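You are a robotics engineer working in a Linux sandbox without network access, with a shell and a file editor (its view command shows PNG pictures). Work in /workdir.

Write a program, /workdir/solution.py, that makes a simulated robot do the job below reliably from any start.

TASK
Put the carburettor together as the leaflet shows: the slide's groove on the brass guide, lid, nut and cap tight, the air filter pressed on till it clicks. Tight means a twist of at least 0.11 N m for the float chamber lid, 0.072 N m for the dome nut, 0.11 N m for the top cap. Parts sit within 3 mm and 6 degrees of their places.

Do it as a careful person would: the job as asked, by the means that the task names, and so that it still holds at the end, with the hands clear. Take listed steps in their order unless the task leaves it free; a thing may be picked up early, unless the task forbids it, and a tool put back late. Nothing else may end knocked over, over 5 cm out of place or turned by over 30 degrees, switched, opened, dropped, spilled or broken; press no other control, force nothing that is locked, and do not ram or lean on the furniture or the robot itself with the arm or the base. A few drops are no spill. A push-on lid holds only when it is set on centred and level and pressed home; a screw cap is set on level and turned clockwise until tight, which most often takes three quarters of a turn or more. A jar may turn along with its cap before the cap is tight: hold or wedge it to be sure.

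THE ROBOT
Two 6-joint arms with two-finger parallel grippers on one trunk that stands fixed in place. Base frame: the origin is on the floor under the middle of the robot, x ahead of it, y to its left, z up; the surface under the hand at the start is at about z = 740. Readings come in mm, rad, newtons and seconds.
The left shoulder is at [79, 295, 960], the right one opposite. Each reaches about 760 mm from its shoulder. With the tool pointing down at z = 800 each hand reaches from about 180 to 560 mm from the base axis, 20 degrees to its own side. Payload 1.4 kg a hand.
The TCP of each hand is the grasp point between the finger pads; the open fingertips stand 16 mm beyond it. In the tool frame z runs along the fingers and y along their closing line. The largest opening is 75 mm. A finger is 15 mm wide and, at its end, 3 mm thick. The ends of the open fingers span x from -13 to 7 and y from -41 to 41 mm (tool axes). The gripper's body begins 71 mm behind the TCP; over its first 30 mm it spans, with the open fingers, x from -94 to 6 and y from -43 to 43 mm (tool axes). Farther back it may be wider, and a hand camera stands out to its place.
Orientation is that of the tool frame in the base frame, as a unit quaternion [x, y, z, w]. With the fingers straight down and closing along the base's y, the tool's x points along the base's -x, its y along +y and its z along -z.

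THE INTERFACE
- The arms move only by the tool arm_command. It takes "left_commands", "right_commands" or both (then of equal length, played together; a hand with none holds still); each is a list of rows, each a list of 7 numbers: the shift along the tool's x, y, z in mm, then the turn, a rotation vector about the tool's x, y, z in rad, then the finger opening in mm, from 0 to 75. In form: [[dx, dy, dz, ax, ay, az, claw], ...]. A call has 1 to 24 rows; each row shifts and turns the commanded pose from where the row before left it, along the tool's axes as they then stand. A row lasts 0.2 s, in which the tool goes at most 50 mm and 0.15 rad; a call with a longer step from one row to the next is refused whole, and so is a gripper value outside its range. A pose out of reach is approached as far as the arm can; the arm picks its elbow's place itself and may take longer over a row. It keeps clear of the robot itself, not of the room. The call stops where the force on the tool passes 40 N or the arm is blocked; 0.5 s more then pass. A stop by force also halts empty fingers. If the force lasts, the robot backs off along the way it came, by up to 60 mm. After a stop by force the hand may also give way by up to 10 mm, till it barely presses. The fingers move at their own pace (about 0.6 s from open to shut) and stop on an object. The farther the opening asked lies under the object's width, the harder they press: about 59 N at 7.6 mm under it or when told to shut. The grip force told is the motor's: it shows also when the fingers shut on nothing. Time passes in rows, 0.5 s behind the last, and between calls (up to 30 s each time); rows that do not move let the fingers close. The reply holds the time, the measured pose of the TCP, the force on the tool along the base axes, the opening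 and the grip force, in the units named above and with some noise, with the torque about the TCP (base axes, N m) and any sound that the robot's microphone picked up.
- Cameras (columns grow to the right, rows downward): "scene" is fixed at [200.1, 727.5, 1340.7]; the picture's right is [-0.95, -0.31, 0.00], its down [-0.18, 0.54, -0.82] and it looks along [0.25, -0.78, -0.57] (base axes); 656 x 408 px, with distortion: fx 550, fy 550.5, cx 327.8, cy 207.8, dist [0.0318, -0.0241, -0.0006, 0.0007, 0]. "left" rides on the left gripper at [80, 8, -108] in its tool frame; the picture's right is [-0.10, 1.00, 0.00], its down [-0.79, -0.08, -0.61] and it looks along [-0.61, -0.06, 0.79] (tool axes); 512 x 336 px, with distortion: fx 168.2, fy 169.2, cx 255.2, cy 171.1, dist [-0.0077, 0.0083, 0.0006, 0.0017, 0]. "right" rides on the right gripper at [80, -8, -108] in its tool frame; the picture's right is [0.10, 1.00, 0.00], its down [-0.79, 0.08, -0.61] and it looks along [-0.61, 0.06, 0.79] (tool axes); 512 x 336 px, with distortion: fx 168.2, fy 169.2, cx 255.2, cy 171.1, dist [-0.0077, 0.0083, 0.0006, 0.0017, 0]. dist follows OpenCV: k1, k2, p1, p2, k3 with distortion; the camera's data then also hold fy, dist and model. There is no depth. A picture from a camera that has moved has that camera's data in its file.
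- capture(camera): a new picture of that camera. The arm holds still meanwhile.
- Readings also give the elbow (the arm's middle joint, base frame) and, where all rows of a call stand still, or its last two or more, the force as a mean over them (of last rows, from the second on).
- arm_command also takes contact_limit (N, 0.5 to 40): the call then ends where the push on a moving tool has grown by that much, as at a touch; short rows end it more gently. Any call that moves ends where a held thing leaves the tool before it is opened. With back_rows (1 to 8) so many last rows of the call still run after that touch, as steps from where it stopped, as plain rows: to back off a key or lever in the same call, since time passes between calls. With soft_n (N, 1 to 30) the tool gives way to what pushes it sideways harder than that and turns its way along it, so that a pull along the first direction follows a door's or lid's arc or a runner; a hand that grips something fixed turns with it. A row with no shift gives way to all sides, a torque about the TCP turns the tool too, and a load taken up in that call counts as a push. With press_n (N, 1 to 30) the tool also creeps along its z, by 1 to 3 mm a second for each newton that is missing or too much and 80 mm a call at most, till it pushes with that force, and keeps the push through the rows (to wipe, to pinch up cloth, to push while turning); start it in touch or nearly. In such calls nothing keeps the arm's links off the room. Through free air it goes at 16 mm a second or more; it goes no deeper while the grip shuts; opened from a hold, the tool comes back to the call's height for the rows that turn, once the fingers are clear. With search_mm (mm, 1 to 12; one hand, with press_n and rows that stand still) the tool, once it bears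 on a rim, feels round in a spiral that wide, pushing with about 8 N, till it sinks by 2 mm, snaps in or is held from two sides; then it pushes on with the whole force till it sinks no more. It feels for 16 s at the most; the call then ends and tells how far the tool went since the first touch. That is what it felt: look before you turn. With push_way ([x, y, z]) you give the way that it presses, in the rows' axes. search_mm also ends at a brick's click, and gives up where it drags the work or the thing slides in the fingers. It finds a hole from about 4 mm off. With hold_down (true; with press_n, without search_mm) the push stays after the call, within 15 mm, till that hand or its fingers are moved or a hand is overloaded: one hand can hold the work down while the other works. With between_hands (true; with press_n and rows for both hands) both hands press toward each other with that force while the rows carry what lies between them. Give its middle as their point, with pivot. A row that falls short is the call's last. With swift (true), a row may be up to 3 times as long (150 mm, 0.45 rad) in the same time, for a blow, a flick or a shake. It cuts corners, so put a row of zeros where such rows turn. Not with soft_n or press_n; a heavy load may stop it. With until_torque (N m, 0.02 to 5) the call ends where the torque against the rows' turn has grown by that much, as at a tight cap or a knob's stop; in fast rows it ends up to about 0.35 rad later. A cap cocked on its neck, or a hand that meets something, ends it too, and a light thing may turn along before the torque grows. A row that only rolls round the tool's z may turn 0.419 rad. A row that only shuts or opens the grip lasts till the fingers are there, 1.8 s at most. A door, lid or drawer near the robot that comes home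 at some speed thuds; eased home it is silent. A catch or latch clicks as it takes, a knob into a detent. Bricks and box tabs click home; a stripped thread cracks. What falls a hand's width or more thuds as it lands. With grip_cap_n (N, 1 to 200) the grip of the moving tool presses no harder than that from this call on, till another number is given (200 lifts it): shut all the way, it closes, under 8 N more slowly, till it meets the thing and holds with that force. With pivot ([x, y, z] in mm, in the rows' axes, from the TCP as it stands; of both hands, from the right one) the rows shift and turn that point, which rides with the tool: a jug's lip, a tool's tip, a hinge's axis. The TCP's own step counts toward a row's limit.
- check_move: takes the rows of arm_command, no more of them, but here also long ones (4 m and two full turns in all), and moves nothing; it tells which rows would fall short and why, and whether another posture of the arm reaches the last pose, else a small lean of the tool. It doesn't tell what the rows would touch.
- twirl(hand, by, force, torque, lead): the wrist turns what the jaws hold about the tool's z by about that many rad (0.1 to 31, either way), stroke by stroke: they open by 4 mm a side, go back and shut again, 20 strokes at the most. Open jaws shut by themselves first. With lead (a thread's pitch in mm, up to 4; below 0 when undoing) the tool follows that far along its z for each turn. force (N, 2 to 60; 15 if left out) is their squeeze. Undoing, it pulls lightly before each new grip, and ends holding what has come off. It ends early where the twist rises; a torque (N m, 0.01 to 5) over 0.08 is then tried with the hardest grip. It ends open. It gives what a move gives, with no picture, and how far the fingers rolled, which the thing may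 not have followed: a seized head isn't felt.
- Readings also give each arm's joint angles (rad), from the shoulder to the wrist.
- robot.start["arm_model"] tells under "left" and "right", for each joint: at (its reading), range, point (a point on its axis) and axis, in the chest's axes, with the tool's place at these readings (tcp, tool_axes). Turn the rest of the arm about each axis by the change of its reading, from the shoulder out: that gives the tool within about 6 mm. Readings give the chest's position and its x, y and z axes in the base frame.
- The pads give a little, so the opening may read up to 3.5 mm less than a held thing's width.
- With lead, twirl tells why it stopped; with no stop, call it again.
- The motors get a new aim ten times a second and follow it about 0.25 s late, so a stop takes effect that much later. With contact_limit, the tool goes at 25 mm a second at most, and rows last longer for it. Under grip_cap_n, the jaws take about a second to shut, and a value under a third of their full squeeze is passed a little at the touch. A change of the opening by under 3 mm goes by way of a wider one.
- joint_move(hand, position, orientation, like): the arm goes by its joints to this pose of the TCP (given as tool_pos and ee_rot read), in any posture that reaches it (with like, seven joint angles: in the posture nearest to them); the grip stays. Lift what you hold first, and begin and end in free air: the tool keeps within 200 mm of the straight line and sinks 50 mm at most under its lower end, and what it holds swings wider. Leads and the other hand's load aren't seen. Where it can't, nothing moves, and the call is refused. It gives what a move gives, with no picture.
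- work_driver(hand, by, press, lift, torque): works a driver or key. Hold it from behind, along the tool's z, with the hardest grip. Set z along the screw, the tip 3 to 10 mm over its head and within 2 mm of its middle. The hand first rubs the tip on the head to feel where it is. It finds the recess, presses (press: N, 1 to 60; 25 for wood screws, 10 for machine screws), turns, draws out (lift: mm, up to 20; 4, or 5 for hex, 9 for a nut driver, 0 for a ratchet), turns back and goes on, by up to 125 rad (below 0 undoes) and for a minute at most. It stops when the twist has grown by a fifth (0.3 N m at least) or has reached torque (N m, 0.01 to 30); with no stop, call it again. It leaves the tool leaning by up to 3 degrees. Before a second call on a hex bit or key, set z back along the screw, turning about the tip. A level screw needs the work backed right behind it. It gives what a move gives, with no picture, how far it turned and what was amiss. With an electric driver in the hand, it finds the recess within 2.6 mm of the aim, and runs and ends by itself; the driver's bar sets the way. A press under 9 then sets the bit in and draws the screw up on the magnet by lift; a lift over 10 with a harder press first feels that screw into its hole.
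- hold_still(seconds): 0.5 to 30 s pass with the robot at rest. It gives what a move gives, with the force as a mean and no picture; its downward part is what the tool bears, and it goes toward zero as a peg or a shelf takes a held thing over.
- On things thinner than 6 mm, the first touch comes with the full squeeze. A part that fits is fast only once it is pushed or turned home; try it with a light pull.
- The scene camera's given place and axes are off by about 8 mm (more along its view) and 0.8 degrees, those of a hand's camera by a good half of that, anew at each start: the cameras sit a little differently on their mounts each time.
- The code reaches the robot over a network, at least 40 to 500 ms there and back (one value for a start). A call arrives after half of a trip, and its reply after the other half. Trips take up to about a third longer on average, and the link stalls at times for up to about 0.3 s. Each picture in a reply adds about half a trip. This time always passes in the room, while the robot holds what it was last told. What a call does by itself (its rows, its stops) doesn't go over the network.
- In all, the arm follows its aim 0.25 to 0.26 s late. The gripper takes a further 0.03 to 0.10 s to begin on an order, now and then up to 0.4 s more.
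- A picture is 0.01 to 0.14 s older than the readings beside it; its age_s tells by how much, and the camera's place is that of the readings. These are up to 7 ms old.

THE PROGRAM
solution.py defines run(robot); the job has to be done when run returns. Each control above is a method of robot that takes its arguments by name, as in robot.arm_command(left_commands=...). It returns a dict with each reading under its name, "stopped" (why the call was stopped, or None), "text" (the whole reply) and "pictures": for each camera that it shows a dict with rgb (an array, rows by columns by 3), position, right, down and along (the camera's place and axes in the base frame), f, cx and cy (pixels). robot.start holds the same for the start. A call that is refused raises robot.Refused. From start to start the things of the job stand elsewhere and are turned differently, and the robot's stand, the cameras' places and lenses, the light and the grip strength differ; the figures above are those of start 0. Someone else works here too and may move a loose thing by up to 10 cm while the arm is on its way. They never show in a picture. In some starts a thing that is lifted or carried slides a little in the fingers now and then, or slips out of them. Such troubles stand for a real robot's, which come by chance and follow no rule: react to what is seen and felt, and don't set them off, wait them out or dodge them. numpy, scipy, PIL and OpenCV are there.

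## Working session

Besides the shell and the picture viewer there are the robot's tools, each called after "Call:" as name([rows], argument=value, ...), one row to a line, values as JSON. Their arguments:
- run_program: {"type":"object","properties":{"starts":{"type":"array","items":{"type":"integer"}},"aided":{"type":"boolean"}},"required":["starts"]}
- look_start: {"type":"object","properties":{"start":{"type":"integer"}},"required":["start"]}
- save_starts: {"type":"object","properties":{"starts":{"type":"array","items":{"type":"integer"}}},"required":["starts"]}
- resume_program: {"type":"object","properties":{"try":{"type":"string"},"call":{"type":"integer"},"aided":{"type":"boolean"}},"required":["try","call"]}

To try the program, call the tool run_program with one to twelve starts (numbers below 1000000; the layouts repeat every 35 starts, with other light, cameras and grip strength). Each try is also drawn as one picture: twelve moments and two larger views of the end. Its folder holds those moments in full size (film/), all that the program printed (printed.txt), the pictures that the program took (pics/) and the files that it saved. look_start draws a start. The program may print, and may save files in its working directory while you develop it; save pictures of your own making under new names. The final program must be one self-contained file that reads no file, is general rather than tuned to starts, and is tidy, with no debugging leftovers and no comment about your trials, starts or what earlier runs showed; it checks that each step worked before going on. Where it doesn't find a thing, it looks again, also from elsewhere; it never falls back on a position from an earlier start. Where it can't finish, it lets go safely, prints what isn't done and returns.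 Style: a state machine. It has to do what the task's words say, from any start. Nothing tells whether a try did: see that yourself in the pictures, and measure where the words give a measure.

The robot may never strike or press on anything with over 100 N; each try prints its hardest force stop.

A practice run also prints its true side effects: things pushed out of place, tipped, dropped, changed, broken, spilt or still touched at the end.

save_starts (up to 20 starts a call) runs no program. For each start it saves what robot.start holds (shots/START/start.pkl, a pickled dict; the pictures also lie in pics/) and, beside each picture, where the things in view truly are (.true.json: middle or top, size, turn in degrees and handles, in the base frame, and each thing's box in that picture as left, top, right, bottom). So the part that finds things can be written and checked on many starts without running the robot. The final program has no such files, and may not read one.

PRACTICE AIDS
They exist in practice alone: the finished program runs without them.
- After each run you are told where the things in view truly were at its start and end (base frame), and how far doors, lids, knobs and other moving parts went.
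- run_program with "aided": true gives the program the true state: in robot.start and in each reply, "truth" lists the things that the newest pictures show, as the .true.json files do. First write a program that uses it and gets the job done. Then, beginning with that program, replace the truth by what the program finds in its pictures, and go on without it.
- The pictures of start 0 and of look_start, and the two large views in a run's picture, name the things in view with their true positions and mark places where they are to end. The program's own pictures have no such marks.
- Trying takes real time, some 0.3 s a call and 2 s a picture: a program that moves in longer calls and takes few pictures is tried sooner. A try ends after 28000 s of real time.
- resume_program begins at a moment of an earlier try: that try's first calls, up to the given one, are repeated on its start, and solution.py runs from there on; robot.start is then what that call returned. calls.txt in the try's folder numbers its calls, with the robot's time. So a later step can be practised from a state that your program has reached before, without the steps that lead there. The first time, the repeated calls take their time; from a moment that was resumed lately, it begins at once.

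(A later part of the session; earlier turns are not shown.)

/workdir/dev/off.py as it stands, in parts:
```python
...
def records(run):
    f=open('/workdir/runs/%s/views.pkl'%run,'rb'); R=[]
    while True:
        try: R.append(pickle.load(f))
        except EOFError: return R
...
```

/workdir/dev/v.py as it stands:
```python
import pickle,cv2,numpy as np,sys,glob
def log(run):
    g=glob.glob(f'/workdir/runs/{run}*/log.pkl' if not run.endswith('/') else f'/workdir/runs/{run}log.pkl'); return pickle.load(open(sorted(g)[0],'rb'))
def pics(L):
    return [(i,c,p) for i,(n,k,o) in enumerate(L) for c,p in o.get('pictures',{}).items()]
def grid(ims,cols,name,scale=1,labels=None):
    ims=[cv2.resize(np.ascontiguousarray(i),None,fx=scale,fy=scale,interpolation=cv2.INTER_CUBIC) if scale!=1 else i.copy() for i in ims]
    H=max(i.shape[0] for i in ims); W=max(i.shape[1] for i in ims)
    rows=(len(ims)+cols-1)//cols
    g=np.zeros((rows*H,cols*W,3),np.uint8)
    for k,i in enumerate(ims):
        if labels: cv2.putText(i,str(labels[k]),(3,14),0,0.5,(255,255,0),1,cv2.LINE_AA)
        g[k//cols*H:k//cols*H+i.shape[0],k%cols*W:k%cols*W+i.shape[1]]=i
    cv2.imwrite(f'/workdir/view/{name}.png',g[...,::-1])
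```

```bash
cd /workdir; cat dev/src/60_plan.py
```

```text
# ---------------------------------------------------------------- planning

PAD = np.array([0, 0, 10.0])                 # where the pads bear, in the tool frame
YAWS = np.arange(24) * 15 * DEG
LEANS = np.array([0, 20, 35, 50]) * DEG      # leaning reaches farther; the filter is held at the last
LEAN_COSTS = np.array([0, 0.4, 0.9, 1.6])
SPOUT_COSTS = np.tile([0, 0.5] + [np.inf] * 9 + [0.5], 2)     # by yaw: the fingers keep off the union's spout
SPARE = 24.0                                 # how much wider than a part the fingers come down
STROKE_SPARE = 14.0                          # how much wider they go back between two strokes
OWN_SIDE = 215.0                             # how far a hand may cross the middle: the other arm is parked there
PUSH_GAP = 20.0                              # between the filter's seat and the place from which it is aimed

# The body's footprint as discs (x, y, radius), and the hand that holds it by the engine end of its tube.
FOOTPRINT = np.array([(0, 0, 25), (CHAMBER, 0, 22), (0, 22, 18), (0, -22, 18)])
BRACE = Pose([0, 23.7, 28], tool_axes(-90 * DEG, 40 * DEG)) @ Pose(-PAD)
BRACE_OPENING, BRACE_RUN = 42.0, 55.0

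# The hand whose fingers, closing on the union's spout from both sides, set it straight.
COMB = Pose([CHAMBER - 17.5, 0, 79], tool_axes(np.pi))


def grasps(height, lean):
    """Poses of the tool for each of YAWS, in the frame of a part that is gripped at a height."""
    R = tool_axes(YAWS, lean)
    return Pose(UP * max(height, 2 + 6 * np.cos(lean) + 7 * np.sin(lean)) - R @ PAD, R)


PUSH_GRASP = grasps(FILTER.grip, LEANS[-1])[0]


@dataclass
class Station:
    """A pose of a tool, and the height over it from which the arm may swing away."""
    arm: Arm
    pose: Pose
    hover: float


@dataclass
class Stroke:
    """Where a hand starts to turn a part, in the frame of that part's seat, and how far it can go."""
    arm: Arm
    grasp: Pose
    span: float
    hover: float


@dataclass
class Errand:
    """A part, where it is gripped, and the place on the mat that it goes to (None: onto the body)."""
    part: Part
    grasp: Station
    spot: Pose = None


class Planner:
    """Chooses arms, grasps and spots for one part. Costs are tables by arm, lean and yaw.

    without: a thing that is thought away; reserved: points over which the mat is to stay free."""

    def __init__(self, bench, part, without=None, reserved=np.zeros((0, 3))):
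        self.bench, self.part, self.reserved = bench, part, reserved
        self.relief, self.bare = bench.relief(part, without), Relief(bench.ground, [])
        self.width, self.grip = bench.handle(part)
        self.grasps = [grasps(self.grip, lean) for lean in LEANS]
        self.yaw_costs = SPOUT_COSTS if part is UNION else 0

    def space(self, *but):
        """How far each cell of the mat lies from its edge and from the things on it."""
        free = (self.bench.relief(*but).widened[Relief.TIGHT] < TABLE + 1) & self.bench.mat
        free[Plan.cells(self.reserved)] = False
        return Plan.inside(free)

    def rate(self, arm, tools, opening, carried=None, least_hover=None):
        """The cost of each pose of the tool and the hover that it needs; carried is the load's skin there."""
        costs, hovers = arm.effort(tools), np.zeros(len(tools.p))
        live = np.flatnonzero(np.isfinite(costs))
        points = tools[live](hand_skin(opening))
        tight, fair, wide = (self.relief.gap(points, margin) < 0 for margin in Relief.MARGINS)
        astray = (points[..., 0].min(1) < NEAREST) | ((points[..., 1] * np.sign(arm.base[1])).min(1) < -OWN_SIDE)
        costs[live] += np.where(tight | astray, np.inf, 0.8 * fair + 0.3 * wide)
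        if least_hover is not None:
            hovers[live] = np.maximum(self.relief.hover(points), max(least_hover, self.relief.hover(carried)))
            costs = costs + arm.effort(tools.raised(hovers)) / 2
        return costs, hovers

    def standings(self, arm, place, holds):
        """Rates holding the part at a place on the bench."""
        skin = place(self.bench.shape(self.part).skin)
        return self.rate(arm, place @ holds, min(self.width + SPARE, 75), skin, 45)

    def spans(self, arm, body, holds):
        """The cost of starting a clockwise stroke at each yaw, and the stroke's greatest length."""
        costs = self.rate(arm, body @ self.part.seat @ holds, self.width + STROKE_SPARE)[0]
        stretch = np.cumsum([np.roll(costs, back) for back in range(9)], 0)
        steps = np.maximum(np.isfinite(stretch).sum(0) - 1, 0)
        mean = stretch[steps, np.arange(len(costs))] / (steps + 1)
        return np.where(steps >= 3, mean + 0.15 * (8 - steps), np.inf), steps * YAWS[1]

    def fittings(self, arm, body, holds):
        """Rates holding the part as deep in the body as the hand takes it."""
        part = self.part
        foot = body @ part.at_height(part.mouth - part.depth)
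        costs, hovers = self.rate(arm, foot @ holds, self.width + STROKE_SPARE, foot(part.shape.skin), part.depth + 25)
        return costs + (self.spans(arm, body, holds)[0] if part.thread else 0), hovers

    def table(self, rating, *arguments):
        """Costs and hovers of a rating for both arms and all grasps."""
        rated = np.array([[rating(arm, *arguments, holds) for holds in self.grasps] for arm in self.bench.arms])
        return rated[:, :, 0] + LEAN_COSTS[:, None] + self.yaw_costs, rated[:, :, 1]

    def fit_costs(self, body):
        if self.part is FILTER:
            costs = np.full((2, len(LEANS), len(YAWS)), np.inf)
            costs[:, -1] = [[self.push_cost(arm, body)] for arm in self.bench.arms]
            return costs
        costs = self.table(self.fittings, body)[0]
        costs[:, 1 if self.part.thread else 2:] = np.inf
        return costs

    # -- where the body has to stand

    def push_efforts(self, arm, bodies):
        other, waiting = self.bench.other(arm), bodies @ FILTER.seat @ PUSH_GRASP.raised(PUSH_GAP)
        return (arm.effort(bodies @ FILTER.seat @ PUSH_GRASP) + arm.effort(waiting.raised(40))
                + other.effort(bodies @ BRACE) + other.effort(bodies @ BRACE @ Pose([0, 0, -BRACE_RUN])))

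    def push_cost(self, arm, body):
        """The cost of pushing the filter on with one arm while the other holds the body."""
        other, effort = self.bench.other(arm), self.push_efforts(arm, body)
        if np.isinf(effort):
            return np.inf
        pushing, bracing = body @ FILTER.seat @ PUSH_GRASP, body @ BRACE
        gap = gap_between(arm, arm.postures(pushing), other, other.postures(bracing))
        points = np.vstack([pushing(hand_skin(75)), bracing(hand_skin(BRACE_OPENING))])
        clear = self.bare.gap(points, Relief.WIDE) > 0 and points[:, 0].min() > NEAREST + 20
        return effort + 0.02 * max(60 - gap, 0) if clear and gap > 20 else np.inf

    def work_efforts(self, step, bodies):
        """How awkward this step and the next ones are with the body at each of the places."""
        if step is FILTER:
            return np.min([self.push_efforts(arm, bodies) for arm in self.bench.arms], 0)
        efforts = []
        for arm in self.bench.arms:
            outward = np.arctan2(*(bodies.p - arm.base).T[1::-1])
            tools = [Pose(bodies([[x, 0, 150]])[:, 0], tool_axes(outward)) for x in (0, CHAMBER)]
            if step in (FLOAT, LID):
                tools += [bodies @ LID.seat @ grasps(LID.grip + 40, 0)[yaw] for yaw in (9, 15)]
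            if step is UNION:
                tools += [bodies @ COMB.raised(40)]
            efforts.append(sum(arm.effort(tool) for tool in tools))
        return np.min(efforts, 0) + 0.2 * np.minimum(np.max(efforts, 0), 5)

    def room_for(self, step, bodies, space):
        """How far the body stays from other things, also when it turns along at the end of the next thread."""
        screwed = [part for part in STEPS[STEPS.index(step):] if part.thread][:1]
        discs = [FOOTPRINT * [1, 1, 0]]
        for part in screwed:
            discs += [part.seat.p + (discs[0] - part.seat.p) @ about_z(angle * DEG) for angle in (25, 50)]
        return (space[Plan.cells(bodies(np.vstack(discs)))] - np.tile(FOOTPRINT[:, 2], len(discs))).min(-1)

    def workable(self):
        """Whether the part can be fitted with the body where it stands."""
        body = self.bench.places[BODY]
        if self.part is FILTER:
            return self.fit_costs(body).min() < 4
        roomy = not self.part.thread or self.room_for(self.part, body, self.space(BODY, self.part)) > 0
        return roomy and self.fit_costs(body)[:, 0].min() < 3.5

    # -- errands

    def picks(self):
        place = self.bench.places[self.part]
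        costs, hovers = self.table(self.standings, place)
        own = Relief(self.bench.ground, [(self.bench.shape(self.part), place)])
        for lean, holds in enumerate(self.grasps):
            costs[:, lean, own.gap((place @ holds)(hand_skin(self.width + 20)), Relief.TIGHT) < 0] = np.inf
        return costs, hovers

    def chained(self, costs, then):
        """The cost of each grasp with what follows it; a round part may be turned at will in between."""
        return costs + (then if self.part.keyed else then.min(2, keepdims=True))

    def station(self, place, costs, hovers):
        """The cheapest grasp of the part at a place."""
        arm, lean, yaw = best = np.unravel_index(costs.argmin(), costs.shape)
        return Station(self.bench.arms[arm], place @ self.grasps[lean][yaw], hovers[best])

    def errand(self, costs, hovers, spot=None):
        return Errand(self.part, self.station(self.bench.places[self.part], costs, hovers), spot)

    def free_spots(self):
        """Places on the mat with room for the part, the handiest first."""
        spots = np.array([(x, y, TABLE) for x in range(240, 560, 20) for y in range(-200, 201, 20)], float)
        spots = spots[self.space(self.part)[Plan.cells(spots)] > self.bench.shape(self.part).radius + 14]
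        return [Pose(spot) for spot in sorted(spots, key=lambda spot: np.hypot(spot[0] - 370, 0.7 * spot[1]))]

    def part_errand(self, aside=False):
        """Takes the part to the body, or first to a spot from which that can be done, or only aside."""
        picks, hovers = self.picks()
        fits = np.zeros(picks.shape) if aside else self.fit_costs(self.bench.places[BODY])
        direct = self.chained(picks, fits) + (np.inf if aside else 0)
        options = [(direct.min() - 3, direct, None)] if np.isfinite(direct.min()) else []
        for spot in self.free_spots() if direct.min() > 4 and np.isfinite(picks.min()) else []:
            there, best = self.table(self.standings, spot)[0], (np.inf, None, None)
            for steps, yaw in enumerate(YAWS if self.part.keyed else [0.0]):
                turned = np.roll(there, -steps, 2)
                first = self.chained(picks, turned)
                total = first.min() + self.chained(turned, fits).min()
                best = min(best, (total, first, spot @ Pose(R=about_z(yaw))), key=lambda option: option[0])
            options += [best] if np.isfinite(best[0]) else []
            if len(options) >= 10:
                break
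        if not options:
            return None
        _, costs, spot = min(options, key=lambda option: option[0])
        return self.errand(costs, hovers, spot)

    def body_errand(self, step):
        """Takes the body to where a step can be done, or at least nearer to the middle."""
        picks, hovers = self.picks()
        picks[:, -1] = np.inf
        centres = np.array([(x, y, TABLE) for x in range(290, 500, 10) for y in range(-180, 181, 10)], float)
        bodies = turned_places(centres, YAWS)
        room = self.room_for(step, bodies, self.space(BODY))
        bodies, room = bodies[room > 5], room[room > 5]
        carry = np.min([picks[i, lean, yaw] + arm.effort(bodies @ self.grasps[lean][yaw].raised(45))
                        for i, arm in enumerate(self.bench.arms) for lean, yaw in np.argwhere(np.isfinite(picks[i]))]
                       + [np.full(len(room), np.inf)], 0)
        off_middle = np.hypot(bodies.p[:, 0] - 390, bodies.p[:, 1]) / 100
        efforts = self.work_efforts(step, bodies)
        ranks = np.minimum(efforts, 20 + 5 * off_middle) + 0.3 * off_middle + carry / 3 + 2 / room
        for index in np.argsort(ranks)[:np.isfinite(ranks).sum()]:
            body = bodies[index]
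            if step is FILTER and efforts[index] < 20 and min(self.push_cost(arm, body) for arm in self.bench.arms) > 3.5:
                continue
            costs = self.chained(picks, self.table(self.standings, body)[0])
            if np.isfinite(costs.min()):
                return self.errand(costs, hovers, body)
        return None

    def clearing_errand(self):
        """Takes away a thing that keeps the hands from the part."""
        places = self.bench.places
        for other in sorted(places, key=lambda other: length(places[other].p - places[self.part].p))[1:]:
            costs, hovers = Planner(self.bench, self.part, without=other).picks()
            if np.isfinite(costs.min()):
                hand = self.station(places[self.part], costs, hovers).pose(hand_skin(75))
                planner = Planner(self.bench, other, reserved=hand[hand[:, 2] < TABLE + 110])
                errand = planner.body_errand(self.part) if other is BODY else planner.part_errand(aside=True)
                if errand:
                    return errand
        return None

    def next_errand(self):
        """The errand that brings the part nearer to its seat."""
        if self.workable():
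            errand = self.part_errand() or self.clearing_errand()
        else:
            errand = Planner(self.bench, BODY).body_errand(self.part)
        if not errand:
            raise Trouble(f"no arm can bring the {self.part.name} and the body together")
        return errand

    def stroke(self, arm=None):
        """The best way to turn the part on its thread, or the way from where an arm's hand is."""
        body = self.bench.places[BODY]
        costs, hovers = self.table(self.fittings, body)
        index, yaw = np.unravel_index(costs[:, 0].argmin(), costs[:, 0].shape)
        if arm:
            index = self.bench.arms.index(arm)
            yaw = round((arm.pose.yaw + np.pi - body.yaw) / YAWS[1]) % len(YAWS)
        arm = self.bench.arms[index]
        span = self.spans(arm, body, self.grasps[0])[1][yaw]
        return Stroke(arm, self.grasps[0][yaw], max(span, 2 * YAWS[1]), hovers[index, 0, yaw])

    # -- with the part in a hand

    def delivery(self, load, spot=None, any_turn=False):
        """The station that puts a held part on a spot or into the body, or None."""
        holds = turned_by(load.hold.inverse(), YAWS, np.zeros(3))
        if spot is None:
            place = self.bench.places[BODY] @ self.part.at_height(self.part.mouth - self.part.depth)
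            costs, hovers = self.fittings(load.arm, self.bench.places[BODY], holds)
        else:
            place = spot
            costs, hovers = self.standings(load.arm, spot, holds)
        best = 0 if self.part.keyed and not any_turn else costs.argmin()
        return Station(load.arm, place @ holds[best], hovers[best]) if np.isfinite(costs[best]) else None
```

```bash
cd /workdir; cat dev/src/70_job.py
```

```text
# ---------------------------------------------------------------- the job

# The left hand's poses for looking over the bench (x, y, z, yaw and lean in degrees); the right one mirrors them.
SURVEY = np.array([(300, 80, 880, -10, 0), (400, 120, 870, -55, 10), (480, 110, 880, 10, 25),
                   (380, 60, 870, 45, -5), (520, 20, 880, -25, 35), (340, 20, 850, -85, 15)], float)

# The misses that may remain, along and about the base axes (mm and degrees).
FOR_GRIPPING, FOR_STANDING = (1, 1, 1.5, 1.5, 1.5, 4), (4, 4, 2, 1.5, 1.5, 4)
FOR_INSERTING, FOR_PUSHING = (0.45, 0.45, 2, 1.2, 1.2, 2.5), (0.8, 0.8, 0.6, 1.5, 1.5, 1.5)

SHOULDER = 1                        # the joint that alone takes a part into its mouth
BODY_WEIGHT = 2.3                   # N
RUN_PRESS, TIGHT_PRESS = 12, 26     # N down on a screwed part, so that the mat keeps the body from turning
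TIGHT_GRIP, LAST_STROKE, ALONG = 55, 45 * DEG, 8 * DEG
MOST_TRIES, MOST_TROUBLES = 10, 16


class State(Enum):
    SURVEY = auto()         # look over the bench and find the parts
    CHOOSE = auto()         # decide what comes next
    FETCH = auto()          # pick a part up
    SET_DOWN = auto()       # stand it on the mat
    CARRY = auto()          # bring it over the body
    INSERT = auto()         # lower it into its place
    REACH = auto()          # put a hand round a part that is not tight yet
    REGRIP = auto()         # go back for another stroke
    SCREW = auto()          # turn by one stroke
    STRAIGHTEN = auto()     # set the union's spout right
    BRACE = auto()          # bring the filter near and hold the body
    PUSH_ON = auto()        # press the filter home
    CHECK = auto()          # see that the part sits right
    RECOVER = auto()        # get the hands clear after trouble
    FINISH = auto()         # leave the bench and report
    END = auto()


class Job:
    """The state machine: each state is the method of its name and returns the next state."""

    def __init__(self, robot):
        self.bench = Bench(robot)
        self.done = []              # the parts that sit right
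        self.surveys = self.tries = self.troubles = 0
        self.errand = None
        self.origin = None          # where the load was picked up
        self.stroke = None
        self.turned = 0.0           # rad that the part has gone down its thread
        self.snug = False           # whether it has begun to take the body along
        self.spout_right = False

    def run(self, state=State.SURVEY):
        while state is not State.END:
            entered(self, state) #dev
            try:
                state = getattr(self, state.name.lower())()
            except (Trouble, self.bench.link.robot.Refused) as trouble:
                print(f"{state.name}: {trouble}")
                note('TROUBLE', state.name, trouble) #dev
                self.troubles += 1
                if state is State.FINISH:
                    return self.report()
                state = State.RECOVER if self.troubles < MOST_TROUBLES else State.FINISH

    @property
    def step(self):
        return STEPS[len(self.done)]

    @property
    def body(self):
        return self.bench.places[BODY]

    # -- finding and choosing

    def survey(self):
        bench, first = self.bench, self.bench.mat is None
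        blanket = Relief(np.maximum(bench.ground, TABLE + bench.assembly.height), [])
        poses = SURVEY + np.sin(self.surveys * np.array([2.4, 1.3, 0, 4.1, 0])) * [30, 40, 0, 25, 0]
        self.surveys += 1
        views = []
        for arm in bench.arms:
            bench.park(bench.other(arm), blanket)
            side = np.sign(arm.base[1])
            for x, y, z, yaw, lean in poses:
                pose = Pose([x, side * y, z + bench.assembly.height - BODY.shape.height],
                            tool_axes(side * yaw * DEG, lean * DEG))
                if np.isfinite(arm.effort(pose)):
                    bench.travel(arm, pose, 75, blanket)
                    views.append(bench.capture(arm) if first else bench.look(arm))
            if first:
                arm.seen_mount = fit_mount([view for view in views if view.arm is arm], arm.seen_mount)
        bench.park(bench.arms[-1], blanket)
        if first:
            views = calibrate(views, bench.arms, bench.map)
            adjust_bundle(views, bench.arms, bench.map)
            bench.mat, bench.ground = map_ground(views)
            for view in views: keep(bench, view) #dev
        bench.places.clear()
        centres = np.array([(x, y, TABLE) for x in range(140, 760, 4) for y in range(-360, 360, 4)], float)
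        for part in BY_LOOKS:
            if part not in bench.fitted:
                bench.search(views, part, centres)
        note('  ', len(views), 'views', [(part.name, versus(part, place)) for part, place in bench.places.items()]) #dev
        return State.CHOOSE

    def choose(self):
        bench = self.bench
        if self.done == STEPS:
            return State.FINISH
        for part in (BODY, self.step):
            if part not in bench.places and part not in bench.fitted:
                raise Trouble(f"the {part.name} is not found")
        self.tries += 1
        if self.tries > MOST_TRIES:
            self.tries = 0
            raise Trouble(f"the {self.step.name} makes no headway")
        if NUT in self.done and not self.spout_right:
            return State.STRAIGHTEN
        planner = Planner(bench, self.step)
        if self.step in bench.fitted and self.step.thread and planner.workable():
            self.stroke = planner.stroke()
            return State.REACH
        self.errand = planner.next_errand()
        note('   errand', self.errand.part.name, self.errand.grasp.arm.side, 'lean %.0f' % (180 - self.errand.grasp.pose.tilt / DEG), self.errand.spot and (self.errand.spot.p[:2], round(self.errand.spot.yaw / DEG))) #dev
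        return State.FETCH

    def go_to(self, arm, pose, claw=None):
        """Swings an arm to a pose, with the other one out of its way, and looks."""
        self.bench.park(self.bench.other(arm))
        self.bench.travel(arm, pose, claw)
        return self.bench.look(arm)

    # -- picking up and setting down

    def fetch(self):
        bench, part, station = self.bench, self.errand.part, self.errand.grasp
        arm, width = station.arm, bench.handle(part)[0]
        grasp = bench.places[part].inverse() @ station.pose
        if bench.sight(self.go_to(arm, station.pose.raised(station.hover), min(width + SPARE, 75)), part):
            return State.CHOOSE
        arm.glide((bench.places[part] @ grasp).raised(4))
        if bench.sight(bench.look(arm), part):
            bench.rise(arm)
            return State.CHOOSE
        arm.trim(bench.places[part] @ grasp, FOR_GRIPPING, PAD, tries=4)
        note('   grip miss', arm.miss(bench.places[part] @ grasp, PAD)) #dev
        arm.relax()
        arm.grip(0, grip_cap_n=part.force)
        note('   opening', arm.opening, arm.reading('grasp_force')) #dev
        if not arm.holds(width):
            raise Trouble(f"the fingers shut to {arm.opening:.0f} mm on the {part.name}")
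        view = bench.look(arm)
        bench.sight(view, part)
        self.origin = bench.places.pop(part)
        bench.load = Load(part, arm, hold_of(part, view.tool, self.origin))
        arm.burden = BODY_WEIGHT * (part is BODY)
        arm.glide(arm.pose.raised(12), 4)
        bench.rise(arm, 25)
        bench.sight_load(bench.look(arm))
        if self.errand.spot:
            return State.SET_DOWN
        return State.BRACE if part is FILTER else State.CARRY

    def set_down(self):
        bench, load = self.bench, self.bench.load
        arm, planner = load.arm, Planner(bench, load.part)
        wishes = [(self.errand.spot or self.origin, False)] + [(spot, True) for spot in [self.origin, *planner.free_spots()]]
        station = next(filter(None, (planner.delivery(load, *wish) for wish in wishes)), None)
        if not station:
            raise Trouble(f"there is no spot for the {load.part.name}")
        spot = station.pose @ load.hold
        bench.sight_load(self.go_to(arm, station.pose.raised(station.hover)))
        goal = spot @ load.hold.inverse()
        arm.glide(goal.raised(6))
        arm.trim(goal.raised(5), FOR_STANDING, load.hold.p, tries=3)
        missing = arm.lower(load.pose.p[2] - TABLE + 2)
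        note('   stood', load.pose.p, 'missing %.1f' % missing) #dev
        bench.places[load.part] = standing(*load.pose.p[:2], load.pose.yaw)
        self.let_go(min(bench.handle(load.part)[0] + SPARE, 75))
        bench.rise(arm, 25)
        bench.sight(bench.look(arm), load.part)
        return State.CHOOSE

    def let_go(self, opening):
        arm, self.bench.load = self.bench.load.arm, None
        arm.burden = 0.0
        arm.relax()
        arm.grip(opening)

    # -- fitting from above

    def carry(self):
        bench, load = self.bench, self.bench.load
        station = Planner(bench, load.part).delivery(load)
        if not station:
            return State.SET_DOWN
        view = self.go_to(load.arm, station.pose.raised(station.hover))
        bench.sight_load(view)
        return State.CARRY if bench.sight(view, BODY) else State.INSERT

    def insert(self):
        bench, load = self.bench, self.bench.load
        part, arm = load.part, load.arm
        facing = np.eye(3) if part.keyed else about_z(load.pose.yaw - self.body.yaw)

        def at_mouth():
            return self.body @ Pose(part.at_height(part.mouth).p + offset, facing) @ load.hold.inverse()

        def depth():
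            return part.mouth - self.body.inverse()(load.pose.p)[2]

        for offset in np.vstack([np.zeros((2, 3)), circle(1, 0, 3)]):
            q = arm.solve(at_mouth())
            q[SHOULDER] += 6 / arm.jacobian(q)[1][2, SHOULDER]
            arm.glide(arm.pose_at(q))
            for _ in range(4):
                if bench.sight(bench.look(arm), BODY):
                    bench.rise(arm)
                    return State.CARRY
                note('   aim', self.body.inverse()(load.pose.p) - part.at_height(part.mouth).p) #dev
                if arm.trim(at_mouth(), FOR_INSERTING, load.hold.p, SHOULDER, tries=0):
                    break
                arm.trim(at_mouth(), FOR_INSERTING, load.hold.p, SHOULDER, tries=5)
            arm.edge(at_mouth().raised(-1), load.hold.p, [SHOULDER])
            note('   entered', self.body.inverse()(load.pose.p) - part.at_height(part.mouth).p) #dev
            arm.lower(part.depth - depth() + 2 * bool(part.thread))
            if part is SLIDE and 1 < depth() < part.depth - 3:
                self.feel_for_guide(depth)
            bench.sight(bench.look(arm), BODY)
            note('   inserted', self.body.inverse()(load.pose.p) - part.at_height(part.mouth).p, versus(part, load.pose)) #dev
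            if depth() > part.depth - 3:
                break
            arm.glide(arm.pose.raised(depth() + 6), 3, free=False)
        else:
            raise Trouble(f"the {part.name} does not go in")
        if part.thread:
            self.stroke, self.turned, self.snug = Planner(bench, part).stroke(arm), 0.0, False
            bench.put_on(part, part.at_height(part.mouth - part.depth))
            bench.load = None
            return State.SCREW
        self.let_go(part.width + STROKE_SPARE)
        bench.put_on(part, part.seat)
        self.errand.grasp.arm = arm
        return State.CHECK

    def feel_for_guide(self, depth):
        """Twists the slide to and fro in the bore till its groove takes the guide."""
        arm = self.bench.load.arm
        for twist in (10, -20, 30, -40):
            arm.relax()
            arm.follow(arm.arc(self.bench.load.pose.p, twist * DEG), free=False)
            arm.lower(SLIDE.depth - depth())
            note('   twist', twist, 'depth %.1f' % depth()) #dev
            if depth() > SLIDE.depth - 3:
                return
        self.bench.groove[:] = 0
        raise Trouble("the slide's groove does not take the guide")

    # -- screwing

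    def stroke_start(self):
        return self.body @ self.bench.fitted[self.step] @ self.stroke.grasp

    def reach(self):
        arm, part = self.stroke.arm, self.step
        view = self.go_to(arm, self.stroke_start().raised(self.stroke.hover), part.width + STROKE_SPARE)
        if self.bench.sight(view, BODY):
            return State.CHOOSE
        arm.glide(self.stroke_start().raised(3))
        self.bench.sight(self.bench.look(arm), BODY)
        return State.REGRIP

    def regrip(self):
        arm, part, start = self.stroke.arm, self.step, self.stroke_start()
        back = wrap(start.yaw - arm.pose.yaw - 1) + 1
        if back > ALONG:
            arm.follow(arm.arc(self.body(part.seat.p), back))
        arm.trim(start, FOR_GRIPPING, PAD, tries=4)
        note('   grip miss', arm.miss(start, PAD)) #dev
        arm.relax()
        arm.grip(0, grip_cap_n=TIGHT_GRIP if self.nearly_tight() else part.force)
        if not arm.holds(part.width):
            raise Trouble(f"the fingers shut to {arm.opening:.0f} mm on the {part.name}")
        return State.SCREW

    def nearly_tight(self):
        return self.snug or self.turned > self.step.thread - 90 * DEG

    def screw(self):
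        bench, arm, part = self.bench, self.stroke.arm, self.step
        last = self.nearly_tight()
        angle = min(self.stroke.span, LAST_STROKE if last else max(part.thread - 75 * DEG - self.turned, LAST_STROKE))
        centre, before = self.body(part.seat.p), arm.pose.yaw
        bearing = self.body(part.seat.p + [np.clip(CHAMBER / 2 - part.seat.p[0], -15, 15) * last, 0, 0])
        force = -UP * (TIGHT_PRESS if last else RUN_PRESS)
        path = [arm.q] * 3 + arm.arc(centre, -angle)
        arm.push(path, [force / 3, force * 2 / 3] + [force] * (len(path) - 2), bearing)
        angle = wrap(before - arm.pose.yaw)
        lag = (arm.aim - arm.q - arm.strain(arm.q, force, bearing)) * 1000; op = arm.opening; zz = arm.pose.p[2]; fz = arm.reading('ft_force'); tz = arm.reading('ft_torque')[2] #dev
        arm.relax()
        arm.grip(part.width + STROKE_SPARE)
        view = bench.look(arm)
        along = bench.sight_turned(view, centre, angle)
        proud, share = bench.sight_fitted(view, part)
        self.turned += angle - along
        note('   stroke %.0f along %.0f turned %.0f proud %.1f share %.2f op %.1f z %.1f' % (angle / DEG, along / DEG, self.turned / DEG, proud, share, op, zz), 'lag', lag.round(), fz, tz, truly(part), truly(UNION) if part is NUT else '') #dev
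        left = max(1 - self.turned / part.thread, 0)
        bench.put_on(part, part.seat.raised(left * (part.mouth - part.depth - part.seat.p[2])))
        if self.turned > 1.5 * part.thread:
            raise Trouble(f"the {part.name} does not get tight")
        if along < ALONG:
            return State.REGRIP
        self.snug = True
        if last:
            bench.put_on(part, part.seat)
            self.errand.grasp.arm = arm
            return State.CHECK
        bench.rise(arm)
        return State.CHOOSE

    def straighten(self):
        bench = self.bench
        arm = min(bench.arms, key=lambda arm: arm.effort(self.body @ COMB) + arm.effort(self.body @ COMB.raised(45)))
        if np.isinf(arm.effort(self.body @ COMB) + arm.effort(self.body @ COMB.raised(45))):
            self.errand = Planner(bench, BODY).body_errand(UNION)
            return State.FETCH
        view = self.go_to(arm, self.body @ COMB.raised(45), 60)
        if bench.sight(view, BODY):
            return State.CHOOSE
        angle = bench.sight_spout(view)
        note('   spout %.1f' % (angle / DEG), truly(UNION), truly(BODY)) #dev
        snap(bench, view, self.body(UNION.seat.p), 'spout') #dev
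        self.spout_right = abs(angle) < 3 * DEG
        if not self.spout_right:
            comb = COMB.turned_about(UNION.seat.p, UP * (angle - np.clip(angle, -50 * DEG, 50 * DEG)))
            arm.glide(self.body @ comb.raised(4))
            bench.sight(bench.look(arm), BODY)
            arm.trim(self.body @ comb, (0.5, 0.5, 1.2, 1.5, 1.5, 2), PAD, tries=5)
            for opening in (30, 15, 6):
                arm.grip(opening, grip_cap_n=10)
            note('   combed', arm.opening, arm.miss(self.body @ comb, PAD)) #dev
            arm.grip(30)
            bench.rise(arm)
        return State.CHOOSE

    # -- the filter

    def push_pose(self, gap):
        return self.body @ FILTER.seat @ self.bench.load.hold.inverse().raised(gap)

    def brace(self):
        bench, pusher = self.bench, self.bench.load.arm
        holder = bench.other(pusher)
        view = self.go_to(pusher, self.push_pose(PUSH_GAP).raised(40))
        bench.sight_load(view)
        if bench.sight(view, BODY):
            return State.BRACE if np.isfinite(Planner(bench, FILTER).push_cost(pusher, self.body)) else State.SET_DOWN
        bench.travel(holder, self.body @ BRACE @ Pose([0, 0, -BRACE_RUN]), BRACE_OPENING)
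        for back in (20, 3):
            if bench.sight(bench.look(holder), BODY):
                raise Trouble("the body has been moved")
            holder.glide(self.body @ BRACE @ Pose([0, 0, -back]))
        holder.trim(self.body @ BRACE, FOR_GRIPPING, PAD, tries=4)
        holder.relax()
        holder.grip(0, grip_cap_n=BODY.force)
        note('   braced', holder.opening) #dev
        if not holder.holds(BODY.width):
            raise Trouble(f"the fingers shut to {holder.opening:.0f} mm on the body")
        return State.PUSH_ON

    def push_on(self):
        bench, load = self.bench, self.bench.load
        pusher, holder = load.arm, bench.other(load.arm)
        pusher.glide(self.push_pose(PUSH_GAP))
        for _ in range(3):
            bench.sight(bench.look(pusher), BODY)
            pusher.glide(self.push_pose(12), 4)
            for _ in range(3):
                bench.sight(bench.look(pusher), BODY)
                note('   aim', (self.body @ FILTER.seat).inverse()(load.pose.p), versus(FILTER, load.pose)) #dev
                if pusher.trim(self.push_pose(12), FOR_PUSHING, load.hold.p, tries=0):
                    break
                pusher.trim(self.push_pose(12), FOR_PUSHING, load.hold.p, tries=5)
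            pusher.edge(self.push_pose(0), load.hold.p, [joint for joint in range(6) if joint != SHOULDER])
            note('   touch', (self.body @ FILTER.seat).inverse()(load.pose.p)) #dev
            if self.press_home(pusher, holder):
                break
            pusher.glide(self.push_pose(PUSH_GAP), 4, free=False)
        else:
            raise Trouble("the filter does not click")
        bench.put_on(FILTER, FILTER.seat)
        self.let_go(66)
        pusher.glide(pusher.pose @ Pose([0, 0, -50]))
        holder.grip(BRACE_OPENING)
        holder.glide(holder.pose @ Pose([0, 0, -BRACE_RUN]))
        self.errand.grasp.arm = pusher
        return State.CHECK

    def press_home(self, pusher, holder):
        """Presses filter and body together, harder and harder; returns whether they clicked."""
        link, inward, point = self.bench.link, self.body.R[:, 1], self.body(FILTER.seat.p)
        postures = {pusher: (pusher.q, inward), holder: (holder.q, -inward)}

        def ramp(forces):
            play_together({arm: [q + arm.lead(q, 0) + arm.strain(q, way * force, point) for force in forces]
                           for arm, (q, way) in postures.items()})

        for force in range(5, 26, 5):
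            clicked = any("snap" in sound or "click" in sound for sound in link.sounds)
            ramp(np.linspace(force - 4, force, 5))
            note('   press', force, (self.body @ FILTER.seat).inverse()(self.bench.load.pose.p), link.sounds, pusher.reading('ft_force')) #dev
            if clicked:
                break
        play_together({arm: list(np.linspace(arm.aim, arm.q + arm.lead(arm.q, 0), 6)[1:]) for arm in postures})
        return any("snap" in sound or "click" in sound for sound in link.sounds)

    # -- checking, recovering and ending

    def check(self):
        bench, part, arm = self.bench, self.step, self.errand.grasp.arm
        bench.rise(arm)
        view = bench.look(arm)
        bench.sight(view, BODY)
        proud, share = bench.sight_fitted(view, part)
        note('   CHECKED', part.name, 'proud %.1f share %.2f' % (proud, share), truly(part), truly(BODY)) #dev
        self.done.append(part)
        self.tries = 0
        return State.CHOOSE

    def recover(self):
        bench, load = self.bench, self.bench.load
        if load and not load.arm.holds(bench.handle(load.part)[0]):
            print(f"the {load.part.name} has slipped out")
            load.arm.burden, bench.load = 0.0, None
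            load = None
        if load:
            load.arm.glide(load.arm.pose.shifted(20 * load.pose.R[:, 2]), 4, free=False)
        for arm in bench.arms:
            if not load or arm is not load.arm:
                arm.relax()
                arm.grip(min(arm.opening + STROKE_SPARE, 75) if arm.claw == 0 else arm.claw)
            bench.rise(arm)
        if load:
            self.errand.spot = None
            return State.SET_DOWN
        return State.SURVEY

    def finish(self):
        for arm in self.bench.arms:
            self.bench.rise(arm)
        for arm in self.bench.arms:
            self.bench.park(arm)
        self.report()
        return State.END

    def report(self):
        missing = [part.name for part in STEPS if part not in self.done]
        print("Not fitted: " + ", ".join(missing) if missing else "The carburettor is put together.")


def run(robot):
    Job(robot).run()
```

```bash
cd /workdir; cat dev/devlog.py dev/off.py dev/t23.py dev/t19.py; ls runs | tail -8; ls runs/032_start0 | head -30; ls runs/032_start0/pics | head -8; ls runs/032_start0/pics | wc -l
```

```text
# ================================================================ development only
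import pickle, time as _time, traceback, os, glob, json, sys
np.set_printoptions(precision=1, suppress=True, linewidth=200)
DEBUG = None
class _D: robot=None; snaps=0; out=open('log.txt','w',buffering=1); views=open('views.pkl','wb'); state=''; step=''; truth={}; marks=[]
class Logged:
    def __init__(s,robot): s._r=robot; s.start=robot.start; s.Refused=robot.Refused; s.t0=_time.time(); s.n=0; s.pics=0; s.time=0; s.last=robot.start; s.see(robot.start)
    def see(s,o):
        if o.get('truth') is not None: _D.truth={t['name'].split()[-1]:t for t in o['truth']}
    def __getattr__(s,n):
        if n.startswith('__'): raise AttributeError(n)
        def f(**k):
            s.n+=1
            o=getattr(s._r,n)(**k); s.time=o.get('time',s.time); s.pics+=n=='capture'; s.see(o)
            if n=='capture': s.last=o
            x={a:b for a,b in o.items() if not a.startswith(('left_','right_','chest','left joints','right joints')) and a not in('text','time','pictures','truth','taken') and b}
            if x: note('   [%s]'%n,x)
            return o
        return f
def note(*a): print('%4d %5.0f'%(_D.robot.n,_D.robot.time),*a,file=_D.out)
def truly(part):
    t=_D.truth.get(part.name)
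    return '' if not t else 'TRUE(%s %d,%d z%d y%d t%d)'%(part.name[:3],*t['centre'][:2],t['foot_top_z'][0]-740,t['yaw'],t['tilt'])
def versus(part,pose):
    t=_D.truth.get(part.name)
    if not t: return ''
    mid=pose({'body':[-21,4,38],'union':[-7,0,5.4]}.get(part.name,[0,0,part.shape.height/2]))
    d=mid-t['centre']
    return 'vs(%.1f %.1f %.1f%s%s)'%(*d,' y%.0f'%(wrap(pose.yaw-t['yaw']*DEG)/DEG) if part.keyed else '',' TILT%d'%t['tilt'] if t['tilt']>1 else '')
def _flat(P): return (P.p,P.R)
def keep(B,v):
    a=v.arm
    pickle.dump(dict(n=v.n,side=a.side,pose=_flat(v.pose),q=v.q,opening=v.opening,mount=_flat(a.mount),cast=a.cast,state=_D.state,step=_D.step,
        places={p.name:_flat(P) for p,P in B.places.items()},fitted={p.name:_flat(P) for p,P in B.fitted.items()},
        load=B.load and (B.load.part.name,B.load.arm.side,_flat(B.load.hold)),truth=v.truth),_D.views); _D.views.flush()
_capture=Bench.capture
def _cap(self,arm):
    v=_capture(self,arm); v.n=_D.robot.n; v.truth=_D.truth; return v
Bench.capture=_cap
def snap(*a): pass
class _P(pickle.Pickler):
    def persistent_id(s,o):
        if isinstance(o,Logged): return 'robot'
        if isinstance(o,Part): return 'c:'+o.name.upper()
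        if isinstance(o,type) and globals().get(o.__name__) is o and o.__module__==__name__: return 'c:'+o.__name__
class _U(pickle.Unpickler):
    def persistent_load(s,i): return _D.robot if i=='robot' else globals()[i[2:]]
def entered(job,state):
    _D.state=state.name; _D.step=job.step.name if job.done!=STEPS else ''
    note(state.name,_D.step)
    if state is State.CHOOSE and job.tries==0: _D.marks.append('%s@%d'%(_D.step[:3],_D.robot.n))
    if state in (State.CHOOSE,State.RECOVER):
        job.bench.link.readings=dict(job.bench.link.readings,pictures={})
        _P(open('ck%04d.pkl'%_D.robot.n,'wb')).dump((_D.robot.n,state.name,job))
def run(robot):
    _D.robot=robot=Logged(robot)
    try:
        if RESUME:
            robot.n,name,job=_U(open(RESUME,'rb')).load(); job.run(State[name])
        else: Job(robot).run()
    except Exception: traceback.print_exc(file=sys.stdout,limit=-3); traceback.print_exc(file=_D.out)
    finally: print('calls',robot.n,'pics',robot.pics,'real %.0f s'%(_time.time()-robot.t0),'cpu %.0f'%_time.process_time())
import sys,glob,pickle,json,time; sys.path.insert(0,'/workdir/dev')
from v import grid,log,pics
for f in sorted(glob.glob('/workdir/dev/src/*.py')): exec(compile(open(f).read(),f,'exec'))
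np.set_printoptions(precision=2, suppress=True, linewidth=170)
SURV=[0,1,9,13,16,17,19,20,21,23,31,33]
def truth(s):
    T={}
    for f in glob.glob(f'/workdir/shots/{s%35}/pics/*.true.json'):
        for t in json.load(open(f))['things']: T[t['name'].split()[-1]]=t
    return T
class FakeRobot:
    def __init__(s,L): s.start=L[0][2]
def load_views(L,sides=('left','right')):
    link=Link(FakeRobot(L)); arms={s:Arm(link,s) for s in sides}; cast={s:grey_of_gripper(L[0][2]['pictures'][s]) for s in arms}; V=[]
    for i,(n,k,o) in enumerate(L):
        if 'left_tool_pos' in o: link.readings=o
        if 'aim' in o: arms[[x[:-9] for x in k if x.endswith('_commands')][0]].aim=o['aim']
        if n=='capture' and k['camera'] in arms:
            a=arms[k['camera']]; v=View(o['pictures'][a.side],a); v.i=i; V.append(v)
    return list(arms.values()),V
def show(v): return np.clip(255*(v.rgb/255)**.75,0,255).astype(np.uint8)
def upright(v,X,half=30,px=8):
    X=np.array(X,float); a=X-v.pose.p; d=length(a); a/=d; r=unit(np.cross(a,UP)); dn=np.cross(a,r)
    u,w=np.meshgrid(np.arange(-half*px,half*px)/px,np.arange(-half*px,half*px)/px)
    uv=v.project(X+u[...,None]*r+w[...,None]*dn).astype(np.float32)
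    im=cv2.remap(show(v),uv,None,cv2.INTER_CUBIC)
    def pr(P):
        Y=np.array(P)-v.pose.p; return np.stack([Y@r,Y@dn],-1)/(Y@a)[...,None]*d*px+half*px
    return im,pr
def draw(im,pts,col=(0,255,255),r=12):
    for p in np.reshape(pts,(-1,2)):
        if np.isfinite(p).all() and np.abs(p).max()<1e4: cv2.circle(im,tuple(int(v) for v in np.round(p*16)),r,col,-1,cv2.LINE_AA,4)
def tpose(n,t): return standing(*t['centre'][:2],t['yaw']*DEG)@Pose({'body':[21,-4,0],'union':[7,0,0]}.get(n,[0,0,0]))
def near(V,X,n):
    ok=[v for v in V if v.shows(np.array([X],float))[0]]
    return sorted(ok,key=lambda v:length(v.pose.p-X))[:n]
def overlay(v,things,X,half=30,px=6):
    im,pr=upright(v,X,half,px)
    for shape,pose in things: draw(im,pr(pose(seen_edges(v,shape,pose)[0])))
    return im
def survey(s):
    arms,V=load_views(log('007_start%d/'%s)); A,poses=pickle.load(open('/workdir/dev/cal%d.pkl'%s,'rb'))
    for a,(e,m) in zip(arms,A): a.errors=e; a.seen_mount=Pose(*m)
    V=[v for v in V if v.i in poses]
    for v in V: v.pose=Pose(*poses[v.i])
    return arms,V
def true_places(s): return {n:Pose(*p) for n,p in pickle.load(open('/workdir/dev/places%d.pkl'%s,'rb')).items()}
def note(*a): pass
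DEBUG=None
def bench_for(s,arms=None,V=None):
    if arms is None: arms,V=survey(s)
    B=Bench.__new__(Bench); B.link=arms[0].link; B.arms=arms; B.map=None; B.load=None; B.set_fitted([])
    B.mat,B.ground=map_ground(V); PL=true_places(s); B.places={p:PL[p.name] for p in BY_LOOKS}; return B

def records(run):
    f=open('/workdir/runs/%s/views.pkl'%run,'rb'); R=[]
    while True:
        try: R.append(pickle.load(f))
        except EOFError: return R
PART={p.name:p for p in BY_LOOKS}
class FakeArm:
    def __init__(s,r): s.side=r['side']; s.q=r['q']; s.opening=r['opening']; s.mount=Pose(*r['mount']); s.cast=r['cast']; s.pose=Pose(*r['pose'])@s.mount.inverse()
def view_of(run,r):
    f='/workdir/runs/%s/pics/%03d_%s'%(run,r['n'],r['side']); pic=json.load(open(f+'.json')); pic['rgb']=cv2.imread(f+'.png')[...,::-1]
    v=View(pic,FakeArm(r)); v.n=r['n']; return v
def bench_of(r,v=None):
    B=Bench.__new__(Bench); B.places={PART[n]:Pose(*p) for n,p in r['places'].items()}; B.fitted={PART[n]:Pose(*p) for n,p in r['fitted'].items()}
    B.assembly=B.assembled(); B.groove=np.zeros(180); B.load=Load(PART[r['load'][0]],v.arm,Pose(*r['load'][2])) if r['load'] and v and r['load'][1]==r['side'] else None
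    return B
def snap(*a): pass
def versus(*a): return ''
def moves(run):
    last={}
    for r in records(run):
        for n,t in r['truth'].items():
            if n not in PART: continue
            c=np.array(t['centre'][:2]+[t['foot_top_z'][0]])
            if n in last and n not in r['fitted'] and not(r['load'] and r['load'][0]==n) and last[n][3]!=n and (length(c-last[n][0])>4 or abs(t['tilt']-last[n][2])>5) and not (n=='body' and r['state']=='SCREW'):
                print('  ',run,n,'calls',last[n][1],r['n'],r['state'],r['step'],last[n][0],'->',c,'tilt',t['tilt'])
            last[n]=(c,r['n'],t['tilt'],r['load'] and r['load'][0])
import off
from off import *
run=sys.argv[1]; lo,hi=map(int,sys.argv[2:4]); R=[r for r in records(run) if lo<=r['n']<=hi]; V=[view_of(run,r) for r in R]; B=bench_of(R[0])
centres=np.array([(x,y,TABLE) for x in range(140,760,4) for y in range(-360,360,4)],float)
T=[r['truth']['body'] for r in R if 'body' in r['truth']][-1]; P=tpose('body',T); print(P.p,P.yaw/DEG)
masks=[v.free_of([]) for v in V]; places=turned_places(centres,[0.0]); sc=colour_scores(V,masks,BODY.marks[:1],places)
for i in peaks(sc,centres,14,14): print(centres[i,:2],'%.2f'%sc[i],end='; ')
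near=np.linalg.norm(centres-P.p,axis=1)<16; print('true',sc[near].max())
off.DEBUG=[]; print(find(V,BODY,B.assembly,centres,[])[1]); print([(p.p[:2].round(),round(p.yaw/DEG),round(s,2),round(u,2)) for _,p,s,u in off.DEBUG])
grid([upright(v,P.p+[0,0,50],70,2)[0] for v in V],6,'a')
# dry-run of the planner over the layouts
from off import *
import off
B=bench_for(0); G={s:pickle.load(open('ground%d.pkl'%s,'rb')) for s in SURV}
def layout(s):
    T=truth(s); B.set_fitted([])
    if s in G:
        B.mat,B.ground=G[s]; PL=true_places(s); B.places={p:PL[p.name] for p in BY_LOOKS}
        for p in (SLIDE,): B.places[p]=Pose(B.places[p].p,about_z(T[p.name]['yaw']*DEG))
        return
    B.places={p:tpose(p.name,T[p.name]) for p in BY_LOOKS}; c=np.array([P.p for P in B.places.values()]); m=(c.max(0)+c.min(0))/2
    X,Y=np.mgrid[:Plan.SHAPE[0],:Plan.SHAPE[1]]*2+Plan.CORNER[:,None,None]; B.mat=(abs(X-m[0])<170)&(abs(Y-m[1])<210)
    B.ground=np.float32(TABLE+np.clip(1.9*(X-(T['leaflet']['centre'][0]-96 if 'leaflet' in T and T['leaflet']['name'][0]=='c' else m[0]+230)),0,270))
def tag(st): return '%s%d'%(st.arm.side[0].upper(),round((np.pi-st.pose.tilt)/DEG))
rng=np.random.default_rng(0)
for s in eval(sys.argv[1]):
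    layout(s); out=''; t=time.time(); n=0
    try:
        for part in STEPS:
            for k in range(6):
                e=Planner(B,part).next_errand(); n+=1
                P=B.places.pop(e.part); P=P if e.part.keyed else Pose(P.p,about_z(heading(e.grasp.pose.R[:,1])-np.pi/2)); L=Load(e.part,e.grasp.arm,e.grasp.pose.inverse()@P)
                if e.part is FILTER and e.spot is None: out+=' fil:'+tag(e.grasp); break
                st=Planner(B,e.part).delivery(L,e.spot); assert st,'no delivery '+e.part.name
                if e.spot is None:
                    out+=' %s:%s'%(part.name[:3],tag(st))
                    if part.thread:
                        pl=Planner(B,part); c,sp=pl.spans(L.arm,B.places[BODY],pl.grasps[0]); out+='/%d'%round(sp[c.argmin()]/DEG)
                        B.places[BODY]=B.places[BODY].turned_about(B.places[BODY](part.seat.p),-UP*rng.uniform(10,45)*DEG)
                    break
                B.places[e.part]=Q=st.pose@L.hold; out+=' (%s %s'%(e.part.name[:3],tag(st))+(' %d,%d/%d)'%(*Q.p[:2],Q.yaw/DEG) if e.part is BODY else ')')
            else: raise Trouble('loop')
            B.set_fitted(B.fitted+[part])
    except (Trouble,AssertionError) as e: out+=' FAIL '+str(e)
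    print(s,n,out,'%.0fs'%(time.time()-t),flush=True)
029_start0
030_start0
031_start0
032_start0
032_start12
032_start27
032_start5
033_start27
calls.txt
ck0035.pkl
ck0063.pkl
ck0090.pkl
ck0245.pkl
ck0278.pkl
ck0287.pkl
ck0326.pkl
ck0366.pkl
ck0642.pkl
ck0681.pkl
ck0721.pkl
ck0736.pkl
ck0777.pkl
ck0815.pkl
ck0853.pkl
ck0868.pkl
ck0910.pkl
ck0950.pkl
ck0962.pkl
ck1001.pkl
ck1013.pkl
ck1054.pkl
ck1094.pkl
ck1107.pkl
ck1147.pkl
ck1160.pkl
ck1200.pkl
ck1215.pkl
ck1254.pkl
000_left.json
000_left.png
000_right.json
000_right.png
000_scene.json
000_scene.png
006_left.json
006_left.png
612
```

```bash
cd /workdir/dev; ls ../runs/032_start0/pics | grep png | sed 's/.png//' | sort -n | tr '\n' ' ' | cut -c1-700; echo; python -c "
from off import *
R=records('032_start0'); print([(r['n'],r['side'][0]) for r in R][:40]); print(len(R)); print([(r['n']) for r in R if r['state']=='SURVEY'][:40])"; sed -n 1,8p ../runs/032_start0/calls.txt | cut -c1-150; cat t22.py | head -20
```

```text
000_left 000_right 000_scene 006_left 009_left 012_left 014_left 019_left 023_left 030_right 033_right 036_right 038_right 042_right 046_right 055_left 057_left 066_left 069_left 071_left 083_left 085_left 087_left 092_left 095_left 099_left 101_left 104_left 109_left 113_left 117_left 119_left 125_left 128_left 132_left 134_left 140_left 146_left 150_left 159_left 169_left 177_left 186_left 194_left 204_left 211_left 220_left 229_left 237_left 246_left 255_left 262_left 273_left 281_left 283_left 287_left 289_left 293_left 296_left 299_left 301_left 307_left 314_left 318_left 322_left 324_left 328_left 336_left 338_left 341_left 343_left 346_left 349_left 355_right 357_right 359_right 361_r

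[(10, 'l'), (4, 'l'), (27, 'r'), (21, 'r'), (6, 'l'), (33, 'r'), (16, 'l'), (23, 'r'), (8, 'l'), (30, 'r'), (25, 'r'), (13, 'l'), (39, 'l'), (41, 'l'), (48, 'l'), (51, 'l'), (53, 'l'), (63, 'l'), (65, 'l'), (67, 'l'), (71, 'l'), (74, 'l'), (77, 'l'), (79, 'l'), (82, 'l'), (86, 'l'), (90, 'l'), (93, 'l'), (95, 'l'), (100, 'l'), (103, 'l'), (106, 'l'), (108, 'l'), (114, 'l'), (119, 'l'), (123, 'l'), (131, 'l'), (140, 'l'), (147, 'l'), (155, 'l')]
303
[10, 4, 27, 21, 6, 33, 16, 23, 8, 30, 25, 13, 295, 297, 299, 301, 304, 307, 312, 314, 316, 318, 321, 324, 333, 335, 338, 340, 343, 346, 351, 353, 356, 358, 361, 364, 649, 651, 654, 656]
1 5.4 s arm_command
2 7.8 s arm_command
3 12.3 s arm_command
4 12.3 s capture
5 17.4 s arm_command
6 17.4 s capture
7 22.9 s arm_command
8 23.0 s capture
from off import *
D=np.load('body.npy'); P=Pose(D[:,:3],np.array([tool_axes(d[3]*DEG,d[4]*DEG) for d in D])); S=P(hand_skin(75)); hit=D[:,5]==1
def gap(S,fx,top):
    dx,dz=S[...,0]-fx,S[...,2]-top
    return np.where((dx>0)&(dz>0),np.hypot(dx,dz),np.maximum(dx,dz)).min(1)
for fx,top in ((150,840),(150,845),(150,850),(150,855),(155,850)):
    g=gap(S,fx,top); print(fx,top,'hit',np.percentile(g[hit],[0,5,25,50,75,95,99,100]).round(),'free',np.percentile(g[~hit],[0,5,25]).round())
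g=gap(S,150,845)
for i in np.argsort(-g*hit)[:26]: print(D[i,:5].round(),g[i].round())
```

```bash
cd /workdir/dev; python - <<'E'
s=open('off.py').read()
s=s.replace("""def view_of(run,r):
    f='/workdir/runs/%s/pics/%03d_%s'%(run,r['n'],r['side']);""","""import functools,os
@functools.lru_cache(None)
def picmap(run):
    d='/workdir/runs/%s/'%run; ns=sorted(r['n'] for r in records(run))
    fs=sorted((f[:-4] for f in os.listdir(d+'pics') if f.endswith('.png') and not f.startswith('000') and 'scene' not in f),key=lambda f:int(f.split('_')[0]))
    calls=[int(l.split()[0]) for l in open(d+'calls.txt') if l.split()[-1]=='capture']
    if len(calls)==len(fs): return dict(zip(calls,[d+'pics/'+f for f in fs]))
    return dict(zip(ns[::-1],[d+'pics/'+f for f in fs[::-1]]))
def view_of(run,r):
    f=picmap(run)[r['n']];""")
open('off.py','w').write(s)
E
python t23.py 032_start0 295 324
```

```text
[397.2  172.32 740.  ] 141.0
[404. 168.] 0.67; [592. 140.] 0.62; [588. 180.] 0.60; [ 600. -140.] 0.60; [208.  20.] 0.60; [596.  92.] 0.60; [ 720. -132.] 0.59; [208.  44.] 0.59; [592. 124.] 0.59; [592. 304.] 0.59; [208.  -8.] 0.58; [ 256. -180.] 0.58; [596. -80.] 0.58; [208. -32.] 0.58; true 0.6683198379985158
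0.048442200365552524
[]
```

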